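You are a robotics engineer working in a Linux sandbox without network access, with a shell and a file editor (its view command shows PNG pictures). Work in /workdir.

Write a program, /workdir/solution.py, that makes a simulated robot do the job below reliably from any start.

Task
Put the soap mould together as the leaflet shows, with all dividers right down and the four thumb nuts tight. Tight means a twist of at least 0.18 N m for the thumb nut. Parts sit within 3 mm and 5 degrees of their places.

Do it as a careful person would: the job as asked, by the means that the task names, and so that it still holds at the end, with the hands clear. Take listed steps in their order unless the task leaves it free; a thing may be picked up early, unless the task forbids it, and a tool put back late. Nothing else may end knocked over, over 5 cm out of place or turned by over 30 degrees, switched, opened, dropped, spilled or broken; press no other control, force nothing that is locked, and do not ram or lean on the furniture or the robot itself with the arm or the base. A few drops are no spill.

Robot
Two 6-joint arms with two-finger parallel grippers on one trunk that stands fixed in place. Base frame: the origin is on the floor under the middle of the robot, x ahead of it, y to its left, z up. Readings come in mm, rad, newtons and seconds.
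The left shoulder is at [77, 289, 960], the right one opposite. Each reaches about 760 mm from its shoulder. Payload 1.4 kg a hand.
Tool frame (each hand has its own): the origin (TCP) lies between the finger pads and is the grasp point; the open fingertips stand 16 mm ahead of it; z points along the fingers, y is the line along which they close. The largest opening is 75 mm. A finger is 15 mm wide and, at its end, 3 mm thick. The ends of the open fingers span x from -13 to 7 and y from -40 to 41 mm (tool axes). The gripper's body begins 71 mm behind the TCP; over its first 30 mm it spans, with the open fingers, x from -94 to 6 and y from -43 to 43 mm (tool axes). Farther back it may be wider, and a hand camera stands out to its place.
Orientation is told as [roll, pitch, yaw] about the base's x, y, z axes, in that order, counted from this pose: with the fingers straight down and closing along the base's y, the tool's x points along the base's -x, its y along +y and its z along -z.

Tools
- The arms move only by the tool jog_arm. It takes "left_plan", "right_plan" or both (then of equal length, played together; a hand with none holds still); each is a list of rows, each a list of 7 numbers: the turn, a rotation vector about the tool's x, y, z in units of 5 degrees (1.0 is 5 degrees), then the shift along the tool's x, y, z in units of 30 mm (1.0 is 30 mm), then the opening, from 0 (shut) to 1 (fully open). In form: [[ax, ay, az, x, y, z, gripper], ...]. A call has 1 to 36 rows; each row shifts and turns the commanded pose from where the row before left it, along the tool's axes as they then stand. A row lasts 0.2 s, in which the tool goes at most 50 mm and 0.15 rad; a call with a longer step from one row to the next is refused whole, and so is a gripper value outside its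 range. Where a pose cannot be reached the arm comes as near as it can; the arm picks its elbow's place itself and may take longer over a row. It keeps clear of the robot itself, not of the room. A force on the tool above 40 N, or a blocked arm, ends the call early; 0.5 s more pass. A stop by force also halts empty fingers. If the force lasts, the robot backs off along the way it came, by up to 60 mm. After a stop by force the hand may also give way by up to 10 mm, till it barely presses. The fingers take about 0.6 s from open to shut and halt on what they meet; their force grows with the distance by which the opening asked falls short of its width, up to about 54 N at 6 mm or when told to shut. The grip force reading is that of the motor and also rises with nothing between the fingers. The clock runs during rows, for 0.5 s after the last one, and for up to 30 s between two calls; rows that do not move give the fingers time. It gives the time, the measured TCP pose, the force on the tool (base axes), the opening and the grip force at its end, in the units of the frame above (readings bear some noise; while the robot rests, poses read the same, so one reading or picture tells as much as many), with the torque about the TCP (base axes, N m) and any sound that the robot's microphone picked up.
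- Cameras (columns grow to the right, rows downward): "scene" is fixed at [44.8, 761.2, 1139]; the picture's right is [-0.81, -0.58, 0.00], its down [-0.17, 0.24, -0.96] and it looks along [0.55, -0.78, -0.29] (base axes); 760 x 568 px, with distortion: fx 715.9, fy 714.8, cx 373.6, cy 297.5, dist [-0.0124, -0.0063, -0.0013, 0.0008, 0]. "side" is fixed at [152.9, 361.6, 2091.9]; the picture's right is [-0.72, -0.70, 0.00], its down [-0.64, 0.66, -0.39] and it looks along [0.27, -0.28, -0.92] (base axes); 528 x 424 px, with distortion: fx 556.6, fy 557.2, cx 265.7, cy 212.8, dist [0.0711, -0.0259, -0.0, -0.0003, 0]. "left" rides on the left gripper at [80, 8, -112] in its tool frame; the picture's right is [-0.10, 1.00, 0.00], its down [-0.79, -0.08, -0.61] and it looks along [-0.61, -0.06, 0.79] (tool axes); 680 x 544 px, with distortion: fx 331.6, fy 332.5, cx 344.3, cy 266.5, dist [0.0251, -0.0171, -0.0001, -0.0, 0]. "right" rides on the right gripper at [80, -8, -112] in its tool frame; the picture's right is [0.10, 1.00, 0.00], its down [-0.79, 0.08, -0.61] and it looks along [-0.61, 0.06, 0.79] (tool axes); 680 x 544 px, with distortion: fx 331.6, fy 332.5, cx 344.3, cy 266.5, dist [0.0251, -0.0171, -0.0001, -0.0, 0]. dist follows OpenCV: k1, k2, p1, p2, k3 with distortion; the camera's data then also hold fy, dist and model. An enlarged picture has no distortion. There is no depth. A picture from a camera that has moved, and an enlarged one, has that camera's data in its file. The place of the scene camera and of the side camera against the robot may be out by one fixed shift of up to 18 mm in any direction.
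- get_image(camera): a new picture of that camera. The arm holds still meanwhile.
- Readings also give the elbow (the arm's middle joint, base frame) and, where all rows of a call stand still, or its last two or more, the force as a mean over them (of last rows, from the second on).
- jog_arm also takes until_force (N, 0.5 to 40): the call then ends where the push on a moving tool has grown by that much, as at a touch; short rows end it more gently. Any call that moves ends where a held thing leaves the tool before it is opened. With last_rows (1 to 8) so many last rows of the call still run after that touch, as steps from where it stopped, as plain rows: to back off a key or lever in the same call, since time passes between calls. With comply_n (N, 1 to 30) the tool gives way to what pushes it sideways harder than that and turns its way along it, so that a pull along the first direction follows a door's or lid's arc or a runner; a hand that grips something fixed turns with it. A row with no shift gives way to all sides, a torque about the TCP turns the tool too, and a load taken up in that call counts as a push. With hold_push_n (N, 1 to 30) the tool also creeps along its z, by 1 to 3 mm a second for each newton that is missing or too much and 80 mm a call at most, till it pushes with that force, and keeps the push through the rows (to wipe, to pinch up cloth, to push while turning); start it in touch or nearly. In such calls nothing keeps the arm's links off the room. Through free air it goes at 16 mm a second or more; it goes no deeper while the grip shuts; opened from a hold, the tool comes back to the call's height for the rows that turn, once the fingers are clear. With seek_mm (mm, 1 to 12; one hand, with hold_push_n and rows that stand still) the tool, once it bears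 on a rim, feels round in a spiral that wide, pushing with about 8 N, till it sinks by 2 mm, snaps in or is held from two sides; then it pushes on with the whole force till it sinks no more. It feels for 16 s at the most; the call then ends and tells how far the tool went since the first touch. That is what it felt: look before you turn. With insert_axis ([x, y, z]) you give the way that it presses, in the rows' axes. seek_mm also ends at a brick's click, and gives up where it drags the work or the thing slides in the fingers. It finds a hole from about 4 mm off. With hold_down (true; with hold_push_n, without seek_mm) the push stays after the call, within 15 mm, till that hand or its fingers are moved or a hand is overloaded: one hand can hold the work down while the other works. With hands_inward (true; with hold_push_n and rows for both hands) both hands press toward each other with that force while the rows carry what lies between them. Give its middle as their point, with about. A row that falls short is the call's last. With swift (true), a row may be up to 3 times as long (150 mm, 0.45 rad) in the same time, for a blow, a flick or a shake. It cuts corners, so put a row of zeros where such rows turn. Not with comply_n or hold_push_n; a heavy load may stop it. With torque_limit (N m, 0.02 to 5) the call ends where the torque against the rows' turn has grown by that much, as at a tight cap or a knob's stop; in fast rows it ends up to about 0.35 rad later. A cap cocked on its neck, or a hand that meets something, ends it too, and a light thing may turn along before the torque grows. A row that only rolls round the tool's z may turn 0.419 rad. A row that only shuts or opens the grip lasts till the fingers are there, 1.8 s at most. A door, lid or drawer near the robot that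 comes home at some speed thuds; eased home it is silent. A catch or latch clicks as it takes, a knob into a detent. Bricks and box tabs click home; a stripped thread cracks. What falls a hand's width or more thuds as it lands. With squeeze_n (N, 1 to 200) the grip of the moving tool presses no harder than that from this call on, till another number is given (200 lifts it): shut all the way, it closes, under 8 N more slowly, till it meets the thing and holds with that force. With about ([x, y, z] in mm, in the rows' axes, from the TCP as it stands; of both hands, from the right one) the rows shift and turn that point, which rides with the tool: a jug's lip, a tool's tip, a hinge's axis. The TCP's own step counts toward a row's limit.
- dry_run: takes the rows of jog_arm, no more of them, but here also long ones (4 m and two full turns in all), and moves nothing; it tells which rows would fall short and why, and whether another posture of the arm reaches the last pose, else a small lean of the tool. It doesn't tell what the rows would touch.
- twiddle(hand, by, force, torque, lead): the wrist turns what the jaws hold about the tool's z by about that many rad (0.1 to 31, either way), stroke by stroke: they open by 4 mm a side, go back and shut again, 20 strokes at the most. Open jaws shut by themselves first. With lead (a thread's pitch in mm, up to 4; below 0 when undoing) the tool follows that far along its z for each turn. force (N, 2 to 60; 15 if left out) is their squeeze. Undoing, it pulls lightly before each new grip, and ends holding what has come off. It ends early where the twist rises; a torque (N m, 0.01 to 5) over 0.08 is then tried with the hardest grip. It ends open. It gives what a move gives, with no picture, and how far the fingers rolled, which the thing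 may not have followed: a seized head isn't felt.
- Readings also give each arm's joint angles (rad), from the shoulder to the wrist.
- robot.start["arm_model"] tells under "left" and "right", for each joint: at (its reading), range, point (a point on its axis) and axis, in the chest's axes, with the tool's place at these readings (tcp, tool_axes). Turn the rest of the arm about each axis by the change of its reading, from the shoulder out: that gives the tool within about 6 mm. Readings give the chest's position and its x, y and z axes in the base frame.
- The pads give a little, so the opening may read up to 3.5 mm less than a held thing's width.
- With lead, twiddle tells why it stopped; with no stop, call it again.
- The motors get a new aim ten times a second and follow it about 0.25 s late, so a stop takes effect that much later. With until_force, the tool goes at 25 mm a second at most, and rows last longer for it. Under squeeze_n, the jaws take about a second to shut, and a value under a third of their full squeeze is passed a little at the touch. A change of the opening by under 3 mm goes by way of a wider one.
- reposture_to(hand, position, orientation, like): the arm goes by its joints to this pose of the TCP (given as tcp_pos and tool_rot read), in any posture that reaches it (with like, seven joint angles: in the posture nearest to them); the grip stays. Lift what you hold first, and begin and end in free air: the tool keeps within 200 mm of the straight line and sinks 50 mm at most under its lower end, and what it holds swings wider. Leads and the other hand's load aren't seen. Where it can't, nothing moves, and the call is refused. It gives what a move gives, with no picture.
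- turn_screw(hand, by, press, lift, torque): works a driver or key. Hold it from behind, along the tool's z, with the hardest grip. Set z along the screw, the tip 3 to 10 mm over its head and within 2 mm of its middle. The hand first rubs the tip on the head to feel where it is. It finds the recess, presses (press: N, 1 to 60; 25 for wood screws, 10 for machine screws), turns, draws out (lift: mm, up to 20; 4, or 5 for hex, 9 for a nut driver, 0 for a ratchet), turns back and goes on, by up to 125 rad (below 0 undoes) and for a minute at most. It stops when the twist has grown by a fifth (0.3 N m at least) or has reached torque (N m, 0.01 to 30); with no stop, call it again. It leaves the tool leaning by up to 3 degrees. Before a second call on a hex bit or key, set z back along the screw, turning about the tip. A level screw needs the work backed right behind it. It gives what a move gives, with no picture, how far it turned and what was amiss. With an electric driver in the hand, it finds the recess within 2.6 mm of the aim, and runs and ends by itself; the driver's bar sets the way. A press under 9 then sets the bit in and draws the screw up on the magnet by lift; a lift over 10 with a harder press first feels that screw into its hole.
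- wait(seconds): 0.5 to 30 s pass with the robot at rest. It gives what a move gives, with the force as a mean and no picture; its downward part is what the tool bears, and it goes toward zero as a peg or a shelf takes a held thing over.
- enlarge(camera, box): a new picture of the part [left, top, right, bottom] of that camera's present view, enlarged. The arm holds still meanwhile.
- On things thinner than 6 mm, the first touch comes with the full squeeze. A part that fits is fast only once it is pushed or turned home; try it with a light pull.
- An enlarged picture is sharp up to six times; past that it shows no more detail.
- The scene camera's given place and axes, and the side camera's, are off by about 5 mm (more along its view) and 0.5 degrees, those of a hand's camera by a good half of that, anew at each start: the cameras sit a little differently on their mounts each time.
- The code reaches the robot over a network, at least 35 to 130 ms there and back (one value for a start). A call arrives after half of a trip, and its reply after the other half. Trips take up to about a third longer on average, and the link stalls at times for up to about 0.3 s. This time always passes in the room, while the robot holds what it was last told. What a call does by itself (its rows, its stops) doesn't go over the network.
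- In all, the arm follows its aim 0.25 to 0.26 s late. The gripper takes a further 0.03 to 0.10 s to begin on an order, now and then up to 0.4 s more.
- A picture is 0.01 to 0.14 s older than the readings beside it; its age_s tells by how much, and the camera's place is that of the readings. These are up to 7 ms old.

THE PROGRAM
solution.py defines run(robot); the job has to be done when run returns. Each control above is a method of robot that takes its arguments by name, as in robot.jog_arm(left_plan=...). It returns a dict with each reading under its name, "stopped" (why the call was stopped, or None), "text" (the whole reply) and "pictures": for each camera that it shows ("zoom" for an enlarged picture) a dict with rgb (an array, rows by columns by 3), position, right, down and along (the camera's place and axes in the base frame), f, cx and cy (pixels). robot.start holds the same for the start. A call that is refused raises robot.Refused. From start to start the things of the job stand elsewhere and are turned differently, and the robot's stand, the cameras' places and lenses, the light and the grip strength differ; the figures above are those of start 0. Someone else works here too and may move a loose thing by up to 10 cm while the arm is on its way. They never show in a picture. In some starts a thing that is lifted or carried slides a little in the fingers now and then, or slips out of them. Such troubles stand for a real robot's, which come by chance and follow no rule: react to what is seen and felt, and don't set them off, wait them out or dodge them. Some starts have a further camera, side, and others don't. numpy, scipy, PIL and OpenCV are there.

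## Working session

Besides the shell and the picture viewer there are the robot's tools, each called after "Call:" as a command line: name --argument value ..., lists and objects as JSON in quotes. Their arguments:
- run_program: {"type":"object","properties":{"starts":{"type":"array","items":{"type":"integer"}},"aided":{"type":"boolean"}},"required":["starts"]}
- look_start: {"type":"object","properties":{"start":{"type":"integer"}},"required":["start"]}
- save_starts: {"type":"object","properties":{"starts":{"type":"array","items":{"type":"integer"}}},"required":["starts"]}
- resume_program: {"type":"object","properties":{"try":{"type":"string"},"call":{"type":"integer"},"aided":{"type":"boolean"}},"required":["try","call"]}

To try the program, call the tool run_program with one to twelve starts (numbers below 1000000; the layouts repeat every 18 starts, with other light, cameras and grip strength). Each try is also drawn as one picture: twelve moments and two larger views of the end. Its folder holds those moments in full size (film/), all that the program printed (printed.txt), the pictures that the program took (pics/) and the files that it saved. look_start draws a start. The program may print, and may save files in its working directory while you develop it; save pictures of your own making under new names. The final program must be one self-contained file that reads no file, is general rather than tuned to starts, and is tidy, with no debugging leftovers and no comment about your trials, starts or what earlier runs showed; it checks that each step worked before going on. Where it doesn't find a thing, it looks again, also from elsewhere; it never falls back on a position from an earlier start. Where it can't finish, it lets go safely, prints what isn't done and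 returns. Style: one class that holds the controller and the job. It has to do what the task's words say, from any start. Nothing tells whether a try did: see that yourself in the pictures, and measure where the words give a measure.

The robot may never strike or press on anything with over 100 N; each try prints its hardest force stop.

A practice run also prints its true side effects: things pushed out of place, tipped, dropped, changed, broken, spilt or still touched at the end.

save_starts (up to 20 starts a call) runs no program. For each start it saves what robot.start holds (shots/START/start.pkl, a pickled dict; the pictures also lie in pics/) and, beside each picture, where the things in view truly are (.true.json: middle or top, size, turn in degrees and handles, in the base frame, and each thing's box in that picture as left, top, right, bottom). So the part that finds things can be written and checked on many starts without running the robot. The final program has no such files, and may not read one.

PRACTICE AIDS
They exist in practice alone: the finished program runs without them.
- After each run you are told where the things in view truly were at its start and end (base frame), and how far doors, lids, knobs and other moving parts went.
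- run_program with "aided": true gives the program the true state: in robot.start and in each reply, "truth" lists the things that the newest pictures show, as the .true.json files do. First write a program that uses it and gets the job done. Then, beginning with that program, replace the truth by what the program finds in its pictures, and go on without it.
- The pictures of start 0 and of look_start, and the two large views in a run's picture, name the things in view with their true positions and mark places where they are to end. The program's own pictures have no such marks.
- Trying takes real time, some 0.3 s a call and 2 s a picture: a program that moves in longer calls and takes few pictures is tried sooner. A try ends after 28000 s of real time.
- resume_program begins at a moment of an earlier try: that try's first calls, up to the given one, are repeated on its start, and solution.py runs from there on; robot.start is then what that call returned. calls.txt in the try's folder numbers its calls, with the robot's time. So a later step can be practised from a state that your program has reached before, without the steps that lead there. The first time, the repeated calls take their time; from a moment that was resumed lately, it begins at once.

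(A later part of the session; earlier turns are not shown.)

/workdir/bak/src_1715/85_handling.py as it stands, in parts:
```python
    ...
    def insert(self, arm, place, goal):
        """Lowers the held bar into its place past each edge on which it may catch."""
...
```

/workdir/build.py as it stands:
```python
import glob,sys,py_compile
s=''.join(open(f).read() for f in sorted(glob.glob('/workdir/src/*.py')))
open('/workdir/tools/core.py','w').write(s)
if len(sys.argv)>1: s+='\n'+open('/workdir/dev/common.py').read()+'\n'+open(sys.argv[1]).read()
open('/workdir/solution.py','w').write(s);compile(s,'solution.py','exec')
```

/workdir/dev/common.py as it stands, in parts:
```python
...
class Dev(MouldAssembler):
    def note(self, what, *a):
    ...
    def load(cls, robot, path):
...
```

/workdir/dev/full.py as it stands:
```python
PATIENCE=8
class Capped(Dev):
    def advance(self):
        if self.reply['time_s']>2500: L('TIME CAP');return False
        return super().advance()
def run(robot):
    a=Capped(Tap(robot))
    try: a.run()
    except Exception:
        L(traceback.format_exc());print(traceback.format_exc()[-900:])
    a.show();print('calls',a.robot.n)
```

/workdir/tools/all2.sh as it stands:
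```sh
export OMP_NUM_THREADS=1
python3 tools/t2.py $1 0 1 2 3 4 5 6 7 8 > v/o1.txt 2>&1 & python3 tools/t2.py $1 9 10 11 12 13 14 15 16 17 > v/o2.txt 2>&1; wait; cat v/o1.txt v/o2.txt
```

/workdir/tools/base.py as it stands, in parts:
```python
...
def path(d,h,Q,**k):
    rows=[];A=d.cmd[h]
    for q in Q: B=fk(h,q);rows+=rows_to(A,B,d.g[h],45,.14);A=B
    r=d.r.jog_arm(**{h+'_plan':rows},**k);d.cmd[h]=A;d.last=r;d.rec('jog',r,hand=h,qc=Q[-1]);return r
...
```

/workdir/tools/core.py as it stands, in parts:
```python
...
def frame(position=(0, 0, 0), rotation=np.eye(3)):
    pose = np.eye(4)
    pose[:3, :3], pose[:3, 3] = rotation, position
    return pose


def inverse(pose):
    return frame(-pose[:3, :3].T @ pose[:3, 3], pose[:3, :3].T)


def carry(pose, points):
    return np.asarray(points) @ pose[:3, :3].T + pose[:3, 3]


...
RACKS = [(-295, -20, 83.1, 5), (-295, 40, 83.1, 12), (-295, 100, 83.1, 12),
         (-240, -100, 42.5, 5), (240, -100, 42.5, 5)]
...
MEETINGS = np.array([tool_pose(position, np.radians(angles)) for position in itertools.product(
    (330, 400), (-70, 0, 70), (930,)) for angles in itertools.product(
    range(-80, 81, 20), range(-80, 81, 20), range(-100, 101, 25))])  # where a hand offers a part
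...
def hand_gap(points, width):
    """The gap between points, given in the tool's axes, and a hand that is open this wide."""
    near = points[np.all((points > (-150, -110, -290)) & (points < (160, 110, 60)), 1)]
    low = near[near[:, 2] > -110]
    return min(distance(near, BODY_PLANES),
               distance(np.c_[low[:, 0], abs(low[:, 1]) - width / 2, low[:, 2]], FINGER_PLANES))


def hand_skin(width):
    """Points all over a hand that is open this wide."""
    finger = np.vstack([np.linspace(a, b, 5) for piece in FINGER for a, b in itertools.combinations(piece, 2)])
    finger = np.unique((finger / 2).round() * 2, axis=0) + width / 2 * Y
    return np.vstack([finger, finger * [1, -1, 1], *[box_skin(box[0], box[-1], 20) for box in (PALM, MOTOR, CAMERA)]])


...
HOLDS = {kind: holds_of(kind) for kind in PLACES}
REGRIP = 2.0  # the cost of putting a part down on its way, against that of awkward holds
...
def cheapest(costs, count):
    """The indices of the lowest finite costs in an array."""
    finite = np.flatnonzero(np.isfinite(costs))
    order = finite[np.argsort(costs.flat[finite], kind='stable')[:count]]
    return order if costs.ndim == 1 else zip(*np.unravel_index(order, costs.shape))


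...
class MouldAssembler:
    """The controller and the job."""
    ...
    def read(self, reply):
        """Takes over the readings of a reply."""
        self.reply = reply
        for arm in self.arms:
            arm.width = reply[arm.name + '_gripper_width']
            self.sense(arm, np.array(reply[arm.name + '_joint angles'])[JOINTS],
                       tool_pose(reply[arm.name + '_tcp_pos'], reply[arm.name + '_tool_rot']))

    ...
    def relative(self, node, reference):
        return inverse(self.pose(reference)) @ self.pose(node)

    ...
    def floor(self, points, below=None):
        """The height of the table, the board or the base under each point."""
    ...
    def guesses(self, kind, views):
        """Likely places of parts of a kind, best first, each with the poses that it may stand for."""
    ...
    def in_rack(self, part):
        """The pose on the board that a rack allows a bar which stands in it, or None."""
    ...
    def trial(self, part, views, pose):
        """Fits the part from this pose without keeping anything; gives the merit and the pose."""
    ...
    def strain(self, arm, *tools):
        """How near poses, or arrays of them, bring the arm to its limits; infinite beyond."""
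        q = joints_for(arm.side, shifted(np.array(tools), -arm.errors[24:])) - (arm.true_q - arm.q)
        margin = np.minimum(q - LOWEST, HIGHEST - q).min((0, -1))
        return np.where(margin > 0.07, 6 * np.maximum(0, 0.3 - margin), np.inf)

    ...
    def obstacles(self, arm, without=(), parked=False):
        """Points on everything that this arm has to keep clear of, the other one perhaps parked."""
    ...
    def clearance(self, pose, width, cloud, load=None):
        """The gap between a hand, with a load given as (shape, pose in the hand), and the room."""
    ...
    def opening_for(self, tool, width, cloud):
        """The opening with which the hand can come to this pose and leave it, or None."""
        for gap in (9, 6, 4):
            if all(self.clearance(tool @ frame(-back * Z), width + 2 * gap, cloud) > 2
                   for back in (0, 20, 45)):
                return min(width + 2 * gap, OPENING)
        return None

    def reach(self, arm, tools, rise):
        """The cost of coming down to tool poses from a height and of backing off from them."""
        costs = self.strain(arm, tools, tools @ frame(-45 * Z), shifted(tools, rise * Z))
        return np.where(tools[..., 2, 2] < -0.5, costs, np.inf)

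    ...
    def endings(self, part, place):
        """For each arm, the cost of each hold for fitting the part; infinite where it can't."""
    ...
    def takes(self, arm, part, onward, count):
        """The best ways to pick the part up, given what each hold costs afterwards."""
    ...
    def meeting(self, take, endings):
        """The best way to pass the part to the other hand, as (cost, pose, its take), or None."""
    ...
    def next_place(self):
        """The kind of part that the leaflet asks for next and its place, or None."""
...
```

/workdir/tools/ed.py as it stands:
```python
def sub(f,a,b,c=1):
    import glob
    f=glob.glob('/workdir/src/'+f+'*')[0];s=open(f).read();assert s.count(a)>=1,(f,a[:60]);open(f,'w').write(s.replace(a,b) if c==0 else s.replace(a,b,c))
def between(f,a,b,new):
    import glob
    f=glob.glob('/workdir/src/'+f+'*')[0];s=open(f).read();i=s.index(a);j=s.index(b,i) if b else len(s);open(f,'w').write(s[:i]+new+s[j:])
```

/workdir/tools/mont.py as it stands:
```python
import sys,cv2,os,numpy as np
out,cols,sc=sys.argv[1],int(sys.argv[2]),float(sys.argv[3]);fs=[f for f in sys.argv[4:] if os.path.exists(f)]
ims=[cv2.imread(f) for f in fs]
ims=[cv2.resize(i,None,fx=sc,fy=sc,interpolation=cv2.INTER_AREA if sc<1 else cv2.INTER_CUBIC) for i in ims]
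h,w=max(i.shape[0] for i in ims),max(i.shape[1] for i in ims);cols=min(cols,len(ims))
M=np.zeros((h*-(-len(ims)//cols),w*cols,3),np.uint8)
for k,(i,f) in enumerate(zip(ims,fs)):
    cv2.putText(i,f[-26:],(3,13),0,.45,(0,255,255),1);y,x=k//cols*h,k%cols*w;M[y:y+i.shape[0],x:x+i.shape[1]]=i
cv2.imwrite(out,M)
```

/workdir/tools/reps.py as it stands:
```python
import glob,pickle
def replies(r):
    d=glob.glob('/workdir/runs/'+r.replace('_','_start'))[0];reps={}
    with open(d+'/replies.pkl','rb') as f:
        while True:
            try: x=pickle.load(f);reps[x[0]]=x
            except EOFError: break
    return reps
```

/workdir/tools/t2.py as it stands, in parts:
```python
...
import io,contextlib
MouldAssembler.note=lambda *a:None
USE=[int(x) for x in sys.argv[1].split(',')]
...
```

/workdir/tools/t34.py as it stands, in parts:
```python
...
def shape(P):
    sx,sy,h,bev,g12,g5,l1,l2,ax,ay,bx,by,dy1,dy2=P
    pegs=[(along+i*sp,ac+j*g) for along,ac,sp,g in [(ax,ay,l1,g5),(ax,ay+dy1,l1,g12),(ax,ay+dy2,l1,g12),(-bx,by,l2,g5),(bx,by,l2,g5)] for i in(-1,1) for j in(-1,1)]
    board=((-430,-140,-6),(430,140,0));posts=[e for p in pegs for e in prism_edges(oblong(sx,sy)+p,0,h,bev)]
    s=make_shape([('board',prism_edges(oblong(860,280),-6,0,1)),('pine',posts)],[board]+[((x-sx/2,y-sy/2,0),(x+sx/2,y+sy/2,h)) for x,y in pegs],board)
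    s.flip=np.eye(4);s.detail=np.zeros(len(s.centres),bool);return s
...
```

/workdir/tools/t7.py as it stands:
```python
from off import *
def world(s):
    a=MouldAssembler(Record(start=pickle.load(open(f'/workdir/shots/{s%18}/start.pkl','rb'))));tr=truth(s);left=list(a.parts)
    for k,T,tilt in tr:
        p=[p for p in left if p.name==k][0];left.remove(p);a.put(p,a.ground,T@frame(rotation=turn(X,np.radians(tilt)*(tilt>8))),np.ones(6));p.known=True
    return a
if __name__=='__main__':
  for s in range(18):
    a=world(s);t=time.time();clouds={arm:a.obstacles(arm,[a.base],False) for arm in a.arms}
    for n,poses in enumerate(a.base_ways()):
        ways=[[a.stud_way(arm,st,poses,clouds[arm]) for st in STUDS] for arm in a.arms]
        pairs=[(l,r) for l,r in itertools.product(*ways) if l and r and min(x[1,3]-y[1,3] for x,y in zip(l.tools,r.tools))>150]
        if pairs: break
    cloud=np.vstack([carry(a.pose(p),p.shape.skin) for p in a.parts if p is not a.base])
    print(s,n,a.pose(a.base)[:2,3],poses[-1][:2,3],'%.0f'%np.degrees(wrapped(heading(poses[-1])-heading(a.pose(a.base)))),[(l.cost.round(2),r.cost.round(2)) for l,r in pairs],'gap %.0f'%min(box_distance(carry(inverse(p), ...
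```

```bash
cd /workdir; sed -n 15,30p tools/off.py; cat > tools/t52.py <<'EOF'
import sys;sys.argv=[sys.argv[0],'0,1,2,3']+sys.argv[1:]
src=open('/workdir/tools/t2.py').read().replace("MouldAssembler.note=lambda *a:None","""def _n(s,*a): print(*[getattr(x,'name',x) for x in a])
MouldAssembler.note=_n
_w=MouldAssembler.weigh_flip
def w(s,v,p):
    e=p.evidence;_w(s,v,p)
    if p.name!='nut': print('   weigh',p.name,round(e,1),'->',round(p.evidence,1),s.relative(p,s.board)[:3,3].round(1),np.diag(s.relative(p,s.board)).round(3))
MouldAssembler.weigh_flip=w
""")
exec(src)
EOF
cd tools; OMP_NUM_THREADS=1 python3 t52.py 14 2>&1 | grep -v nut | cut -c1-160 | head -40
```

```text
        kind=KIND[t['name']];p=np.array(t['centre']);p[2]={'base':761.5,'board':746}.get(kind,p[2])
        out.append((kind,frame(p,turn(Z,np.radians(t['yaw'])+np.pi*(kind in('end','side')))),t['tilt']))
    return sorted(out,key=lambda t:(t[0]!='board',t[0]!='base'))
def pic(f):
    j=json.load(open(f[:-4]+'.json'));j['rgb']=cv2.imread(f)[:,:,::-1].copy();return j
def survey(s):
    run=sorted(glob.glob(f'/workdir/runs/0[01][09]_start{s}'))[-1]
    L=pickle.load(open(run+'/log.pkl','rb'));fs=sorted(glob.glob(run+'/pics/*zoom.png'));out=[]
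    for e in L:
        if e['kind']=='jog': last=e['r']
        else: out.append((e['cam'],last,pic(fs.pop(0))))
    return Record(start=pickle.load(open(f'/workdir/shots/{s}/start.pkl','rb'))),out
def draw(a,v,sc=1,parts=None,mask=True):
    im=cv2.resize(v.rgb[:,:,::-1],None,fx=sc,fy=sc,interpolation=cv2.INTER_CUBIC if sc>1 else cv2.INTER_AREA);so=a.solids()
    for b in parts or [p for p in a.parts if p.known]:
        s=a.edges_in(v,b,so)
 1 0.91/391 0.00/0
 8 0.92/125 0.00/0
 2 0.97/545 0.63/358
 9 0.97/453 0.66/190
 3 0.91/200 0.55/343
!! 10 0.60/16 0.72/42
trials short divider 0.88554597 [ 347.5 -147.5] [0.95 0.89]
found short divider 0.95
   weigh short divider 0 -> 1.9 [240.1 -99.9  27.8] [-1. -1.  1.  1.]
   weigh short divider 1.9 -> 6 [239.9 -99.9  28. ] [-1. -1.  1.  1.]
   weigh short divider 6 -> 6.0 [ 239.8 -100.    28.1] [-1. -1.  1.  1.]
   weigh short divider 6.0 -> 6.0 [ 239.8 -100.    28.1] [-1. -1.  1.  1.]
   weigh short divider 6.0 -> 6 [ 240.  -100.    28.1] [-1. -1.  1.  1.]
trials short divider 0.5068529 [347.5 282.5] [0.33 0.25]
trials short divider 0.27648622 [360.  342.5] [0.67 0.78]
found short divider 0.78
   weigh short divider 0 -> 0.0 [-240.1  -88.5   26.4] [-0.98  0.98 -1.    1.  ]
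   weigh short divider 0.0 -> 0.0 [-238.6  -89.    26.6] [-0.98  0.98 -1.    1.  ]
   weigh short divider 0.0 -> 0.1 [-238.8  -88.9   26.7] [-0.98  0.98 -1.    1.  ]
trials long divider 0.6439479 [430.  387.5] [0.83 0.76]
found long divider 0.83
   weigh long divider 0 -> 6 [-295.2  -19.7   28.3] [-1. -1.  1.  1.]
   weigh long divider 6 -> 6 [-295.2  -19.7   28.2] [-1. -1.  1.  1.]
   weigh long divider 6 -> 6.0 [-295.   -19.8   28.4] [-1. -1.  1.  1.]
   weigh long divider 6.0 -> 6 [-295.   -19.8   28.3] [-1. -1.  1.  1.]
   weigh long divider 6 -> 6 [-294.8  -20.    28.7] [-1. -1.  1.  1.]
trials side 0.64386135 [490.  387.5] [0.83 0.8 ]
found side 0.83
   weigh side 0 -> 6 [-294.7   40.    19.9] [-1. -1.  1.  1.]
   weigh side 6 -> 6 [-294.7   40.    19.9] [-1. -1.  1.  1.]
   weigh side 6 -> 6.0 [-294.9   40.1   19.9] [-1. -1.  1.  1.]
   weigh side 6.0 -> 6 [-294.9   40.1   19.9] [-1. -1.  1.  1.]
   weigh side 6 -> 6 [-294.9   40.1   19.9] [-1. -1.  1.  1.]
trials side 0.6294169 [552.5 390. ] [0.8  0.78]
found side 0.8
   weigh side 0 -> 6 [-294.7  100.    19.9] [-1. -1.  1.  1.]
   weigh side 6 -> 6 [-294.7  100.    19.9] [-1. -1.  1.  1.]
   weigh side 6 -> 6 [-294.9  100.1   19.9] [-1. -1.  1.  1.]
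   weigh side 6 -> 6 [-294.9  100.1   19.9] [-1. -1.  1.  1.]
   weigh side 6 -> 6.0 [-294.9  100.1   19.9] [-1. -1.  1.  1.]
```

```bash
cd /workdir; sed -i "s#runs/0\[01\]\[09\]_start{s}'))\[-1\]#runs/0[01][09]_start{s}/log.pkl'))[-1][:-8]#" tools/off.py; cat > /tmp/e4.py <<'EOF'
import sys;sys.path.insert(0,'/workdir/tools')
from ed import *
between('40',"    def find_part","        best = max(trials, key=lambda trial: trial.merit, default=None)",'''    def free_racks(self, shape):
        """The poses of a bar of this shape, either way up, in the racks that suit it and seem empty."""
        length, width, height = shape.size
        taken = [pose[1::-1, 3] for part in self.kit if part.known and (pose := self.in_rack(part)) is not None]
        for along, across, spacing, thickness in RACKS:
            if width == thickness and 2 < length / spacing < 3 and not any(
                    y == across and x * along > 0 for y, x in taken):
                pose = self.pose(self.board) @ frame((along, across, height / 2))
                yield from (pose, pose @ shape.flip)

    def find_part(self, part, views, thorough):
        """Searches the views for a part whose place isn't known."""
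        trials = [self.trial(part, views, pose) for pose in self.free_racks(part.shape)]
        self.note('racks', part, np.array([trial.merit for trial in trials]))
        for index, (score, poses) in enumerate(self.guesses(part.name, views)[:4]):
            if score > 0.12 and all(trial.merit < (0.72 if index else 0.85) for trial in trials):
                trials += [self.trial(part, views, pose) for pose in poses[:2]]
                if thorough and all(trial.merit < 0.75 for trial in trials):
                    trials += [self.trial(part, views, pose) for pose in poses[2:]]
                self.note('trials', part, score, poses[0][:2, 3], np.array([trial.merit for trial in trials[-len(poses):]]))
''')
EOF
python3 /tmp/e4.py; python3 build.py dev/full.py; sh tools/all2.sh 0,1,2,3 2>&1 | cut -c1-200
```

```text
0 3.8 18.2 6.0 6.0 6.0 6.0 6.0 6.0 6.0 6.0 6.0 6.0 6.0 [] []
1 3.5 18.1 6.0 6.0 6.0 6.0 6.0 6.0 6.0 6.0 6.0 6.0 6.0 [] []
2 3.5 18.2 6.0 6.0 6.0 6.0 6.0 6.0 6.0 6.0 6.0 4.1 6.0 [] []
3 3.6 18.5 6.0 6.0 6.0 6.0 6.0 6.0 6.0 6.0 6.0 6.0 6.0 [] []
4 3.4 17.5 6.0 6.0 6.0 6.0 6.0 6.0 6.0 6.0 6.0 6.0 6.0 [] []
5 3.5 17.5 6.0 6.0 6.0 6.0 6.0 6.0 6.0 6.0 6.0 6.0 6.0 [] []
6 3.6 18.6 6.0 6.0 6.0 6.0 6.0 6.0 1.5 6.0 6.0 6.0 6.0 ['short divider d=7.4 tilt 4/0 '] []
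7 4.5 19.0 6.0 6.0 6.0 6.0 6.0 6.0 6.0 6.0 6.0 6.0 6.0 [] []
8 3.6 18.8 6.0 6.0 2.0 6.0 6.0 6.0 6.0 6.0 6.0 6.0 6.0 [] []
9 3.5 18.5 6.0 6.0 4.7 6.0 6.0 6.0 3.3 6.0 6.0 6.0 0.0 ['nut d=110.7 tilt 1/0 '] []
10 3.6 18.4 6.0 6.0 6.0 6.0 6.0 6.0 0.5 6.0 6.0 6.0 6.0 [] []
11 3.6 18.7 6.0 6.0 6.0 6.0 6.0 6.0 6.0 6.0 6.0 6.0 6.0 [] []
12 3.5 18.1 6.0 0.0 6.0 6.0 6.0 6.0 6.0 6.0 6.0 6.0 0.0 ['end d=254.2 tilt 0/4 FLIP', 'nut d=124.2 tilt 2/90 '] []
13 3.3 18.4 6.0 6.0 6.0 6.0 0.0 6.0 6.0 6.0 6.0 4.0 0.4 ['long divider d=2.8 tilt 9/0 ', 'nut d=4.1 tilt 178/0 '] []
14 3.4 17.6 6.0 6.0 6.0 6.0 6.0 6.0 0.1 6.0 6.0 6.0 4.6 ['short divider d=9.2 tilt 180/0 ', 'nut d=3.7 tilt 13/42 '] ['!! 10 0.60/16 0.72/42']
15 5.1 17.9 6.0 6.0 6.0 6.0 6.0 6.0 6.0 6.0 6.0 6.0 0.0 ['nut d=123.6 tilt 1/90 '] []
16 3.5 18.7 6.0 6.0 6.0 6.0 6.0 6.0 2.9 6.0 6.0 6.0 0.0 ['nut d=70.6 tilt 1/0 '] []
17 3.6 18.6 6.0 6.0 6.0 6.0 6.0 6.0 6.0 6.0 6.0 6.0 6.0 [] []
```

```bash
cd /workdir; cd tools; (OMP_NUM_THREADS=1 python3 t52.py 14 2>&1 | grep -v nut | grep -v "weigh side" | cut -c1-160 | sed -n 7,26p) ; (OMP_NUM_THREADS=1 python3 t52.py 13 2>&1 | grep "long div" | cut -c1-160 | head)
```

```text
racks short divider []
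trials short divider 0.88554597 [ 347.5 -147.5] [0.95 0.89]
found short divider 0.95
   weigh short divider 0 -> 1.9 [240.1 -99.9  27.8] [-1. -1.  1.  1.]
   weigh short divider 1.9 -> 6 [239.9 -99.9  28. ] [-1. -1.  1.  1.]
   weigh short divider 6 -> 6.0 [ 239.8 -100.    28.1] [-1. -1.  1.  1.]
   weigh short divider 6.0 -> 6.0 [ 239.8 -100.    28.1] [-1. -1.  1.  1.]
   weigh short divider 6.0 -> 6 [ 240.  -100.    28.1] [-1. -1.  1.  1.]
racks short divider []
trials short divider 0.5068529 [347.5 282.5] [0.33 0.25]
trials short divider 0.27648622 [360.  342.5] [0.67 0.78]
found short divider 0.78
   weigh short divider 0 -> 0.0 [-240.1  -88.5   26.4] [-0.98  0.98 -1.    1.  ]
   weigh short divider 0.0 -> 0.0 [-238.6  -89.    26.6] [-0.98  0.98 -1.    1.  ]
   weigh short divider 0.0 -> 0.1 [-238.8  -88.9   26.7] [-0.98  0.98 -1.    1.  ]
racks long divider []
trials long divider 0.6439479 [430.  387.5] [0.83 0.76]
found long divider 0.83
   weigh long divider 0 -> 6 [-295.2  -19.7   28.3] [-1. -1.  1.  1.]
   weigh long divider 6 -> 6 [-295.2  -19.7   28.2] [-1. -1.  1.  1.]
13 3.0 16.8 6.0 6.0 6.0 6.0 0.0 6.0 6.0 6.0 6.0 4.0 0.4 ['long divider d=2.8 tilt 9/0 ', 'nut d=4.1 tilt 178/0 '] []
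racks long divider []
trials long divider 0.53301615 [537.5 295. ] [0.62 0.53]
trials long divider 0.29898596 [535.  412.5] [0.29 0.28]
trials long divider 0.2984286 [ 692.5 -102.5] [0.25 0.2 ]
trials long divider 0.27122745 [695.  70.] [0.22 0.21]
found long divider 0.62
```

```bash
cd /workdir; sed -i 's/if width == thickness and/if round(width) == thickness and/' src/40_finding.py; python3 build.py dev/full.py; sh tools/all2.sh 0,1,2,3 2>&1 | cut -c1-200
```

```text
0 3.2 16.7 6.0 6.0 6.0 6.0 6.0 6.0 6.0 6.0 6.0 6.0 6.0 [] []
1 3.1 15.8 6.0 6.0 6.0 6.0 6.0 6.0 6.0 6.0 6.0 6.0 6.0 [] []
2 3.1 16.3 6.0 6.0 6.0 6.0 6.0 6.0 6.0 6.0 6.0 4.1 6.0 [] []
3 3.3 16.2 6.0 6.0 6.0 6.0 6.0 6.0 6.0 6.0 6.0 6.0 6.0 [] []
4 2.9 16.2 6.0 6.0 6.0 6.0 6.0 6.0 6.0 6.0 6.0 6.0 6.0 [] []
5 3.0 16.4 6.0 6.0 6.0 6.0 6.0 6.0 6.0 6.0 6.0 6.0 6.0 [] []
6 3.1 16.2 6.0 6.0 6.0 6.0 6.0 6.0 6.0 6.0 6.0 6.0 6.0 [] []
7 4.0 17.0 6.0 6.0 6.0 6.0 6.0 6.0 6.0 6.0 6.0 6.0 6.0 [] []
8 3.5 19.1 6.0 6.0 2.0 6.0 6.0 6.0 6.0 6.0 6.0 6.0 6.0 [] []
9 3.1 16.8 6.0 6.0 4.7 6.0 6.0 6.0 3.4 6.0 6.0 6.0 0.0 ['nut d=110.7 tilt 1/0 '] []
10 3.1 15.7 6.0 6.0 6.0 6.0 6.0 6.0 0.5 6.0 6.0 6.0 6.0 [] []
11 3.2 16.8 6.0 6.0 6.0 6.0 6.0 6.0 6.0 6.0 6.0 6.0 6.0 [] []
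12 3.2 16.0 6.0 0.0 6.0 6.0 6.0 6.0 6.0 6.0 6.0 6.0 0.0 ['end d=254.3 tilt 0/4 FLIP', 'nut d=124.1 tilt 2/90 '] []
13 2.9 17.2 6.0 6.0 6.0 6.0 0.0 6.0 6.0 6.0 6.0 4.0 0.4 ['nut d=4.1 tilt 178/0 '] []
14 2.8 15.3 6.0 6.0 6.0 6.0 6.0 6.0 0.3 6.0 6.0 6.0 5.0 ['nut d=3.7 tilt 13/42 '] ['!! 10 0.60/16 0.72/42']
15 4.6 18.3 6.0 6.0 6.0 6.0 6.0 6.0 6.0 6.0 6.0 6.0 0.0 ['nut d=123.5 tilt 1/90 '] []
16 3.1 18.0 6.0 6.0 6.0 6.0 6.0 6.0 3.0 6.0 6.0 6.0 0.0 ['nut d=70.6 tilt 1/0 '] []
17 3.3 17.7 6.0 6.0 6.0 6.0 6.0 6.0 6.0 6.0 6.0 6.0 6.0 [] []
```

```bash
cd /workdir/tools; export OMP_NUM_THREADS=1; (python3 t9.py 0 1 2 3 4 5 6 7 8 > ../v/p1.txt 2>&1 &  python3 t9.py 9 10 11 12 13 14 15 16 17 > ../v/p2.txt 2>&1; wait); cat ../v/p1.txt ../v/p2.txt | grep -E "==|NONE|HAND|Error|side.*ex[1-9]|long.*ex[1-9]|short.*ex[1-9]" | cut -c1-220
```

```text
== layout 0 [479.19  14.69]
   side [540.  16.] l x56 z7 lean-12 ex3 op33 c4.5
   side [419.  14.] l x-56 z7 lean0 ex5 op35 c3.5
== layout 1 [431.  58.]
   side [371.  58.] l x18 z7 lean-36 ex3 op33 c3.5 | @[446. 408. 766.] | l x0 z7 lean0 ex0 op30 c0.0
== layout 2 [431.  -2.]
== layout 3 [471.66  20.31]
== layout 4 [419.66 -10.31]
   side [359. -11.] l x0 z0 lean48 ex14 op72 c5.7 | HAND [325.  -4. 918.] r x56 z7 lean0 ex0 op28 c1.2
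== layout 5 [431.   8.]
   side [371.   8.] l x-56 z7 lean0 ex3 op33 c3.0
== layout 6 [399.66  50.96]
   side [339.  52.] l x0 z7 lean0 ex3 op33 c0.8
== layout 7 [425.66 -42.31]
   side [365. -43.] l x-18 z7 lean12 ex3 op33 c1.5
== layout 8 [431.  68.]
   side [371.  68.] l x-18 z7 lean48 ex2 op32 c2.0
== layout 9 [400.  47.]
== layout 10 [400.36  58.15]
== layout 11 [435.36  17.31]
   side [375.  18.] l x0 z7 lean-36 ex5 op35 c3.7 | @[456. 327. 766.] | l x0 z7 lean0 ex0 op30 c0.0
== layout 12 [400. -12.]
   side [340. -12.] l x-18 z7 lean36 ex2 op32 c1.7
   nut [ 318. -133.] r lean120 c4.2 | HAND [398. -64. 920.] l lean15 c1.2 | screw r lean15 span3.7 elbow2.08
== layout 13 [478.49  33.69]
   side [539.  35.] l x0 z13 lean-36 ex3 op23 c2.6
   side [418.  33.] l x-56 z7 lean0 ex2 op32 c2.5
== layout 14 [400.  81.]
== layout 15 [469.  66.]
   side [529.  66.] l x56 z7 lean0 ex3 op33 c3.8
   side [409.  66.] l x0 z7 lean12 ex13 op43 c2.8
   nut [387. -55.] r lean120 c4.1 | HAND [398. -64. 920.] l lean15 c1.0 | screw l lean15 span3.7 elbow0.99
== layout 16 [400.  58.]
== layout 17 [431.  58.]
```

```bash
cd /workdir; grep -n -E "plan nut|SETBACK|reconsider|gripped|found nut|  nut " runs/022_start50/log.txt | tail -42 | cut -c1-260
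```

```text
544:   nut True [ 441.5 -349.8  745.9] [  7.6 -13.8  -1. ] 22.4 
546:339 834.0 plan nut right True 2.0 0.0 [-1.98  0.    5.93] 0.5235987755982988
550:342 844.1 reconsider [0.83 0.82 0.56 0.37 0.28 0.52 0.3  0.4  0.41 0.58 0.33 0.2  0.32 0.44 0.41 0.3  0.46 0.53 0.43] [  1   1 176  47  43  47  43  47  49  44  46  89  92  90  94  92  91  91  91]
553:345 850.6 gripped 23.7 [ 0.32  0.68  0.99  0.    0.   -0.  ]
644:406 1086.6 plan nut right True 0.8 0.0 [-0.62  0.    4.8 ] 0.2617993877991494
648:409 1094.2 reconsider [0.77 0.77 0.62 0.34 0.31 0.43 0.31 0.35 0.49 0.63 0.57 0.29 0.32 0.63 0.35 0.26 0.43 0.63 0.39] [  1   1 178  41  41  42  40  41  45  44  43  91  91  92  90  93  86  89  87]
651:412 1100.9 gripped 24.3 [ 1.01  0.97  0.93  0.    0.   -0.  ]
737:468 1323.8 SETBACK the nut cannot be reached
757:481 1341.0 found nut 0.87
767:   nut True [492.8 194.3 809.7] [ -1.1   0.1 -91.8] 99 DONE
768:   nut True [328.9 199.3 811.2] [ -0.6   0.1 -91.8] 99 DONE
769:   nut True [485.3 -47.8 809.6] [ -0.7   0.1 -91.8] 99 DONE
770:   nut True [ 439.5 -348.7  751.2] [42.3 -1.  -0.9] 32.5 
772:481 1341.0 SETBACK the nut cannot be reached
791:493 1359.9 found nut 0.76
803:   nut True [493.6 193.4 809.6] [ -1.2   0.1 -91.8] 99 DONE
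804:   nut True [329.6 198.4 811.2] [ -0.8   0.1 -91.8] 99 DONE
805:   nut True [486.3 -48.7 809.6] [ -0.9   0.1 -91.8] 99 DONE
806:   nut True [ 440.9 -349.9  746.2] [  6.8 -11.9  -0.5] 11.1 
808:493 1359.9 SETBACK the nut cannot be reached
827:505 1378.5 found nut 0.88
837:   nut True [493.8 194.7 809.6] [ -1.3   0.1 -91.8] 99 DONE
838:   nut True [329.8 199.7 811.3] [ -0.9   0.2 -91.8] 99 DONE
839:   nut True [486.4 -47.4 809.5] [ -1.1   0.2 -91.8] 99 DONE
840:   nut True [ 441.4 -348.8  750.2] [42.6 -1.  -1. ] 32.7 
842:505 1378.5 SETBACK the nut cannot be reached
861:517 1396.8 found nut 0.76
873:   nut True [493.3 194.2 809.6] [ -1.4   0.2 -91.9] 99 DONE
874:   nut True [329.3 199.5 811.3] [ -1.    0.2 -91.9] 99 DONE
875:   nut True [485.6 -47.9 809.5] [ -1.2   0.2 -91.9] 99 DONE
876:   nut True [ 441.3 -349.6  745.7] [  5.7 -11.7  -0.5] 15.4 
878:517 1396.8 SETBACK the nut cannot be reached
897:529 1413.9 found nut 0.88
907:   nut True [493.3 194.5 809.6] [ -1.5   0.2 -91.9] 99 DONE
908:   nut True [329.4 199.7 811.4] [ -1.    0.2 -91.9] 99 DONE
909:   nut True [485.7 -47.6 809.4] [ -1.3   0.3 -91.9] 99 DONE
910:   nut True [ 439.9 -348.3  751.3] [42.2 -0.9 -0.9] 34.4 
912:529 1413.9 SETBACK the nut cannot be reached
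925:   nut True [493.3 194.5 809.6] [ -1.5   0.2 -91.9] 99 DONE
926:   nut True [329.4 199.7 811.4] [ -1.    0.2 -91.9] 99 DONE
927:   nut True [485.7 -47.6 809.4] [ -1.3   0.3 -91.9] 99 DONE
928:   nut True [ 439.9 -348.3  751.3] [42.2 -0.9 -0.9] 34.4 
```

```bash
cd /workdir; grep -n -E "plan nut|SETBACK|reconsider|gripped|  nut " runs/022_start50/log.txt | head -24 | cut -c1-240; python3 - <<'EOF'
import json,glob
for s in (12,14,15):
    f=glob.glob(f'/workdir/shots/{s}/pics/*side.true.json')+glob.glob(f'/workdir/shots/{s}/pics/*scene.true.json')
    d=json.load(open(f[0]));d=d if isinstance(d,list) else d.get('things',d)
    for t in d:
        if 'nut' in t['name'] or 'board' in t['name'] or 'mat' in t['name']: print(s,{k:v for k,v in t.items() if k not in('box',)})
EOF
```

```text
48:   nut True [419.5 -88.7 753.9] [1.1 1.8 0. ] 34.4 
49:   nut True [ 436.6 -228.9  754. ] [0.3 1.4 0. ] 35.8 
50:   nut True [ 381.5 -189.7  754.1] [1.7 1.3 0. ] 32.9 
51:   nut True [ 445.8 -347.1  745.9] [  6.5 -12.   -0.6] 12.3 
73:31 73.6 gripped 21.8 [-0.66 -0.74 -0.48 -0.   -0.   -0.  ]
151:75 141.7 SETBACK the end does not go in
186:100 190.7 gripped 21.6 [-2.85 -0.98 -2.26  0.    0.01 -0.01]
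200:112 226.5 gripped 21.8 [-0.38  0.63 -0.42 -0.   -0.    0.  ]
232:134 276.0 gripped 11.4 [ 1.43  0.27 -1.01 -0.   -0.   -0.  ]
267:158 327.6 gripped 11.4 [ 0.97 -0.32 -3.76 -0.    0.   -0.  ]
302:183 389.6 gripped 4.3 [ 0.18  0.11  1.2  -0.    0.    0.  ]
337:209 447.6 gripped 4.2 [ 0.37 -0.98 -0.82 -0.   -0.   -0.  ]
378:235 508.8 gripped 4.2 [-0.2   0.48 -0.44  0.   -0.   -0.  ]
409:253 546.6 plan nut left True 1.4 0.0 [-1.86 -0.68  5.93] 0.48911666638911705
413:256 557.4 reconsider [0.81 0.8  0.65 0.49 0.35 0.43 0.37 0.34 0.35 0.5  0.51 0.36 0.39 0.36 0.27 0.3  0.51 0.36 0.36] [  0   0 177  48  44  44  42  41  49  48  49  91  90  88  88  91  87  93  92]
418:261 568.1 gripped 24.0 [ 2.34  3.25  3.26 -0.01  0.    0.01]
499:314 784.7 plan nut left True 1.4 0.0 [-1.52  1.27  5.93] 0.3930658123425788
502:316 789.6 reconsider [0.79 0.8  0.63 0.27 0.61 0.28 0.33 0.42 0.43 0.32 0.39 0.35 0.48 0.31 0.17 0.44 0.52 0.35 0.21] [  0   0 179  43  44  43  41  52  43  48  45  94  90  91  91  87  93  88  92]
509:323 803.7 gripped 0.0 [-15.7   -5.13  -6.89   0.01  -0.04  -0.  ]
511:325 806.7 SETBACK the hand missed the nut
541:   nut True [493.2 196.9 809.3] [ -0.9   0.1 -91.1] 99 DONE
542:   nut True [ 432.7 -231.7  754. ] [ 0.1  1.  -0.1] 42.4 
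543:   nut True [ 370.7 -178.7  754.3] [-0.   2.3  0. ] 35.5 
544:   nut True [ 441.5 -349.8  745.9] [  7.6 -13.8  -1. ] 22.4 
12 {'name': 'thumb nut', 'centre': [445.0, -208.0, 755.0], 'size': [26.0, 25.0, 17.0], 'yaw': -14.0, 'tilt': 0, 'foot_top_z': [746.0, 763.0]}
12 {'name': 'thumb nut', 'centre': [426.0, -287.0, 755.0], 'size': [26.0, 25.0, 17.0], 'yaw': -90.0, 'tilt': 0, 'foot_top_z': [746.0, 763.0]}
12 {'name': 'thumb nut', 'centre': [466.0, -358.0, 755.0], 'size': [26.0, 25.0, 17.0], 'yaw': 171.0, 'tilt': 0, 'foot_top_z': [746.0, 763.0]}
12 {'name': 'thumb nut', 'centre': [509.0, -474.0, 752.0], 'size': [26.0, 25.0, 17.0], 'yaw': 1.0, 'tilt': 90, 'foot_top_z': [736.0, 769.0]}
12 {'name': 'mould kit board', 'centre': [456.0, -22.0, 752.0], 'size': [860.0, 280.0, 24.0], 'yaw': -90.0, 'tilt': 0, 'foot_top_z': [740.0, 764.0]}
14 {'name': 'thumb nut', 'centre': [427.0, -89.0, 755.0], 'size': [26.0, 25.0, 17.0], 'yaw': -9.0, 'tilt': 0, 'foot_top_z': [746.0, 763.0]}
14 {'name': 'thumb nut', 'centre': [389.0, -190.0, 755.0], 'size': [26.0, 25.0, 17.0], 'yaw': 8.0, 'tilt': 0, 'foot_top_z': [746.0, 763.0]}
14 {'name': 'thumb nut', 'centre': [444.0, -229.0, 755.0], 'size': [26.0, 25.0, 17.0], 'yaw': 35.0, 'tilt': 0, 'foot_top_z': [746.0, 763.0]}
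14 {'name': 'thumb nut', 'centre': [453.0, -347.0, 751.0], 'size': [26.0, 25.0, 17.0], 'yaw': -21.0, 'tilt': 42, 'foot_top_z': [734.0, 769.0]}
14 {'name': 'mould kit board', 'centre': [457.0, 91.0, 752.0], 'size': [860.0, 280.0, 24.0], 'yaw': -90.0, 'tilt': 0, 'foot_top_z': [740.0, 764.0]}
15 {'name': 'thumb nut', 'centre': [514.0, -119.0, 755.0], 'size': [26.0, 25.0, 17.0], 'yaw': -90.0, 'tilt': 0, 'foot_top_z': [746.0, 763.0]}
15 {'name': 'thumb nut', 'centre': [533.0, -177.0, 755.0], 'size': [26.0, 25.0, 17.0], 'yaw': -109.0, 'tilt': 0, 'foot_top_z': [746.0, 763.0]}
15 {'name': 'thumb nut', 'centre': [514.0, -239.0, 755.0], 'size': [26.0, 25.0, 17.0], 'yaw': -90.0, 'tilt': 0, 'foot_top_z': [746.0, 763.0]}
15 {'name': 'thumb nut', 'centre': [521.0, -362.0, 752.0], 'size': [26.0, 25.0, 17.0], 'yaw': -5.0, 'tilt': 90, 'foot_top_z': [736.0, 769.0]}
15 {'name': 'mould kit board', 'centre': [544.0, 86.0, 752.0], 'size': [860.0, 280.0, 24.0], 'yaw': -90.0, 'tilt': 0, 'foot_top_z': [740.0, 764.0]}
```

```bash
cd /workdir; ls runs/022_start50/state*.pkl | tail -8 | xargs -n1 basename | tr '\n' ' '; cat > tools/t53.py <<'EOF'
import sys;sys.path.insert(0,'/workdir/tools')
from rep import *
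a=load(sys.argv[1],int(sys.argv[2]))
nut=[p for p in a.kit if p.name=='nut' and not p.done][0];kind,place=a.next_place()
T=a.pose(nut);print(T.round(2),a.floor(T[:3,3]),a.relative(nut,a.board)[:3,3])
holds=HOLDS['nut'];E=a.endings(nut,place)
for arm in a.arms:
    print(arm.name,'endings',np.isfinite(E[arm]).sum(),E[arm].min(),sorted(set(np.degrees(holds.families[np.isfinite(E[arm])]).round())))
    tools=(T@holds.skewed)[:,0];c=a.reach(arm,tools,36);cloud=a.obstacles(arm,[nut],parked=True)
    for i in np.flatnonzero(np.isfinite(c)):
        op=a.opening_for(tools[i],25,cloud)
        if op or np.isfinite(E[arm][i]): print('  ',i,round(np.degrees(holds.families[i])),c[i].round(2),op,round(a.clearance(tools[i],37,cloud),1),E[arm][i].round(1),holds.upright[i],tools[i][:3,2].round(2),tools[i][:3,1].round(2))
EOF
python3 tools/t53.py 022_50 481 | head -70; python3 tools/mont.py v/m.jpg 2 1 $(ls runs/022_start50/o04[78]*_r.jpg | tail -2)
```

```text
state0429.pkl state0468.pkl state0469.pkl state0481.pkl state0493.pkl state0505.pkl state0517.pkl state0529.pkl [[   1.      0.     -0.02  439.51]
 [  -0.02    0.74   -0.67 -348.67]
 [   0.02    0.67    0.74  751.18]
 [   0.      0.      0.      1.  ]] [740.] [436.95  -6.32   5.67]
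left endings 90 0.8144095864091097 [-60.0, -45.0, -30.0, -15.0, 0.0]
right endings 90 0.8144095864091097 [-45.0, -30.0, -15.0, 0.0, 15.0]
   9 -45 0.0 None -88.9 4.3 True [ 0.72  0.46 -0.51] [0.   0.74 0.67]
   10 -30 0.0 None -105.8 1.4 True [ 0.52  0.57 -0.63] [0.   0.74 0.67]
   11 -15 0.0 None -110.2 0.8 True [ 0.28  0.65 -0.71] [0.   0.74 0.67]
   12 0 0.0 None -102.6 1.3 True [ 0.02  0.67 -0.74] [0.   0.74 0.67]
   34 -30 0.0 None -120.2 1.4 True [ 0.49  0.7  -0.52] [-0.34  0.7   0.63]
   35 -15 0.0 None -110.6 0.8 True [ 0.27  0.71 -0.65] [-0.34  0.7   0.63]
   36 0 0.0 None -97.9 1.3 True [ 0.02  0.67 -0.74] [-0.34  0.7   0.63]
   59 -15 0.0 None -119.6 0.8 True [ 0.22  0.77 -0.6 ] [-0.64  0.58  0.5 ]
   60 0 0.0 None -91.6 1.3 True [ 0.02  0.67 -0.74] [-0.64  0.58  0.5 ]
   61 15 0.81 None -53.2 1.8 True [-0.18  0.53 -0.83] [-0.64  0.58  0.5 ]
   83 -15 0.12 None -123.1 0.8 True [ 0.15  0.81 -0.56] [-0.87  0.38  0.32]
   84 0 0.0 None -83.7 1.3 True [ 0.02  0.67 -0.74] [-0.87  0.38  0.32]
   85 15 0.0 None -47.5 1.8 True [-0.11  0.49 -0.87] [-0.87  0.38  0.32]
   108 0 1.19 None -75.1 1.3 True [ 0.02  0.67 -0.74] [-0.98  0.14  0.1 ]
   109 15 0.03 None -47.8 1.8 True [-0.02  0.46 -0.89] [-0.98  0.14  0.1 ]
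   112 60 0.0 43 5.0 inf False [-0.14 -0.29 -0.95] [-0.98  0.14  0.1 ]
   113 75 0.0 43 5.5 inf False [-0.16 -0.53 -0.83] [-0.98  0.14  0.1 ]
   136 60 0.0 43 5.6 inf False [ 0.16 -0.3  -0.94] [-0.98 -0.11 -0.13]
   137 75 0.0 43 4.8 inf False [ 0.17 -0.53 -0.83] [-0.98 -0.11 -0.13]
   160 60 0.75 33 1.6 inf False [ 0.44 -0.23 -0.87] [-0.87 -0.36 -0.35]
   274 -30 1.28 None -72.4 1.4 True [-0.36  0.35 -0.86] [ 0.64 -0.58 -0.5 ]
   275 -15 0.36 None -109.4 0.8 True [-0.18  0.53 -0.83] [ 0.64 -0.58 -0.5 ]
   276 0 0.07 None -122.4 1.3 True [ 0.02  0.67 -0.74] [ 0.64 -0.58 -0.5 ]
   277 15 0.0 None -136.3 1.8 True [ 0.22  0.77 -0.6 ] [ 0.64 -0.58 -0.5 ]
   296 -60 1.19 37 2.6 inf False [-0.42 -0.21 -0.88] [ 0.87 -0.38 -0.32]
   297 -45 0.3 None -9.0 4.3 True [-0.34  0.03 -0.94] [ 0.87 -0.38 -0.32]
   298 -30 0.0 None -57.5 1.4 True [-0.23  0.27 -0.94] [ 0.87 -0.38 -0.32]
   299 -15 0.0 None -104.9 0.8 True [-0.11  0.49 -0.87] [ 0.87 -0.38 -0.32]
   300 0 0.0 None -129.9 1.3 True [ 0.02  0.67 -0.74] [ 0.87 -0.38 -0.32]
   301 15 0.0 None -151.1 1.8 True [ 0.15  0.81 -0.56] [ 0.87 -0.38 -0.32]
   319 -75 0.21 43 6.1 inf False [-0.16 -0.53 -0.83] [ 0.98 -0.14 -0.1 ]
   320 -60 0.0 43 5.6 inf False [-0.14 -0.29 -0.95] [ 0.98 -0.14 -0.1 ]
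   321 -45 0.0 None 0.1 4.3 True [-0.11 -0.04 -0.99] [ 0.98 -0.14 -0.1 ]
   322 -30 0.0 None -53.0 1.4 True [-0.07  0.22 -0.97] [ 0.98 -0.14 -0.1 ]
   323 -15 0.0 None -98.3 0.8 True [-0.02  0.46 -0.89] [ 0.98 -0.14 -0.1 ]
   324 0 0.0 None -133.4 1.3 True [ 0.02  0.67 -0.74] [ 0.98 -0.14 -0.1 ]
   325 15 0.87 None -157.8 1.8 True [ 0.07  0.84 -0.54] [ 0.98 -0.14 -0.1 ]
   343 -75 0.0 43 5.4 inf False [ 0.17 -0.53 -0.83] [0.98 0.11 0.13]
   344 -60 0.0 43 6.7 inf False [ 0.16 -0.3  -0.94] [0.98 0.11 0.13]
   345 -45 0.0 None -0.9 4.3 True [ 0.14 -0.04 -0.99] [0.98 0.11 0.13]
   346 -30 0.0 None -53.8 1.4 True [ 0.11  0.22 -0.97] [0.98 0.11 0.13]
   347 -15 0.0 None -98.3 0.8 True [ 0.07  0.46 -0.89] [0.98 0.11 0.13]
   348 0 0.0 None -132.7 1.3 True [ 0.02  0.67 -0.74] [0.98 0.11 0.13]
   368 -60 0.0 33 1.9 inf False [ 0.44 -0.23 -0.87] [0.87 0.36 0.35]
   369 -45 0.0 None -12.3 4.3 True [ 0.37  0.02 -0.93] [0.87 0.36 0.35]
   370 -30 0.0 None -60.0 1.4 True [ 0.27  0.26 -0.93] [0.87 0.36 0.35]
   371 -15 0.0 None -104.3 0.8 True [ 0.15  0.48 -0.86] [0.87 0.36 0.35]
   372 0 0.0 None -127.2 1.3 True [ 0.02  0.67 -0.74] [0.87 0.36 0.35]
   393 -45 0.0 None -32.8 4.3 True [ 0.56  0.13 -0.82] [0.64 0.56 0.53]
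   394 -30 0.0 None -70.8 1.4 True [ 0.4   0.34 -0.85] [0.64 0.56 0.53]
   395 -15 0.0 None -109.1 0.8 True [ 0.22  0.52 -0.82] [0.64 0.56 0.53]
   396 0 0.0 None -118.3 1.3 True [ 0.02  0.67 -0.74] [0.64 0.56 0.53]
   417 -45 0.0 None -59.6 4.3 True [ 0.68  0.29 -0.67] [0.34 0.69 0.64]
   418 -30 0.0 None -88.6 1.4 True [ 0.49  0.45 -0.75] [0.34 0.69 0.64]
   419 -15 0.0 None -111.2 0.8 True [ 0.27  0.58 -0.77] [0.34 0.69 0.64]
   420 0 0.02 None -121.2 1.3 True [ 0.02  0.67 -0.74] [0.34 0.69 0.64]
```

```bash
cd /workdir; cat > tools/t54.py <<'EOF'
import sys;sys.path.insert(0,'/workdir/tools')
from rep import *
a=load(sys.argv[1],int(sys.argv[2]))
nut=[p for p in a.kit if p.name=='nut' and not p.done][0];kind,place=a.next_place()
holds=HOLDS['nut'];E=a.endings(nut,place)
for take in a.takes(a.right,nut,REGRIP+holds.costs/3,10):
    giver,taker=a.right,a.left
    later = np.where(holds.tools[:, 2, 2] < -0.6, REGRIP + 1 + holds.costs, np.inf)
    onward, poses = np.minimum(E[taker], later), MEETINGS @ inverse(take.hold)
    offers = a.strain(giver, MEETINGS, MEETINGS @ frame(-45 * Z)) + 1 + MEETINGS[:, 2, 2]
    poses, offers = poses[offers < np.inf], offers[offers < np.inf]
    fingers = carry(take.hold, hand_skin(take.width + 6));g=[]
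    for index in cheapest(onward, 300):
        tool, width = holds.tools[index], holds.widths[index]
        g.append([hand_gap(carry(inverse(tool @ frame(-back * Z)), fingers), width + 16)-room for back, room in ((0, 4), (25, 8), (50, 8))]+[np.degrees(holds.families[index])])
    g=np.array(g);print(np.degrees(np.arccos(-take.hold[2,2])).round(),np.degrees(np.arcsin(take.hold[2,0])).round(),take.cost.round(2),g[np.argsort(-g[:,:3].min(1))[:3]].round(1).tolist(),a.meeting(take,E) is not None)
EOF
python3 tools/t54.py 022_50 481; cat tools/mont.py | head -20
```

```text
60.0 -60.0 2.52 [[-3.0, -2.0, 14.0, 30.0], [-3.0, 1.9, 21.3, 45.0], [-3.0, 5.6, 29.3, -60.0]] False
75.0 -75.0 2.7 [[-3.0, 5.6, 29.3, -45.0], [-3.0, 6.2, 31.2, -60.0], [-3.0, -2.6, 12.4, 15.0]] False
60.0 60.0 2.87 [[-3.0, 5.0, 30.0, 30.0], [-3.0, 5.5, 30.5, 45.0], [-3.0, 5.0, 17.0, -30.0]] False
75.0 75.0 3.05 [[-3.0, 4.5, 29.5, 30.0], [-3.0, 5.6, 30.6, 45.0], [-3.0, 3.4, 28.4, 15.0]] False
import sys,cv2,os,numpy as np
out,cols,sc=sys.argv[1],int(sys.argv[2]),float(sys.argv[3]);fs=[f for f in sys.argv[4:] if os.path.exists(f)]
ims=[cv2.imread(f) for f in fs]
ims=[cv2.resize(i,None,fx=sc,fy=sc,interpolation=cv2.INTER_AREA if sc<1 else cv2.INTER_CUBIC) for i in ims]
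h,w=max(i.shape[0] for i in ims),max(i.shape[1] for i in ims);cols=min(cols,len(ims))
M=np.zeros((h*-(-len(ims)//cols),w*cols,3),np.uint8)
for k,(i,f) in enumerate(zip(ims,fs)):
    cv2.putText(i,f[-26:],(3,13),0,.45,(0,255,255),1);y,x=k//cols*h,k%cols*w;M[y:y+i.shape[0],x:x+i.shape[1]]=i
cv2.imwrite(out,M)
```

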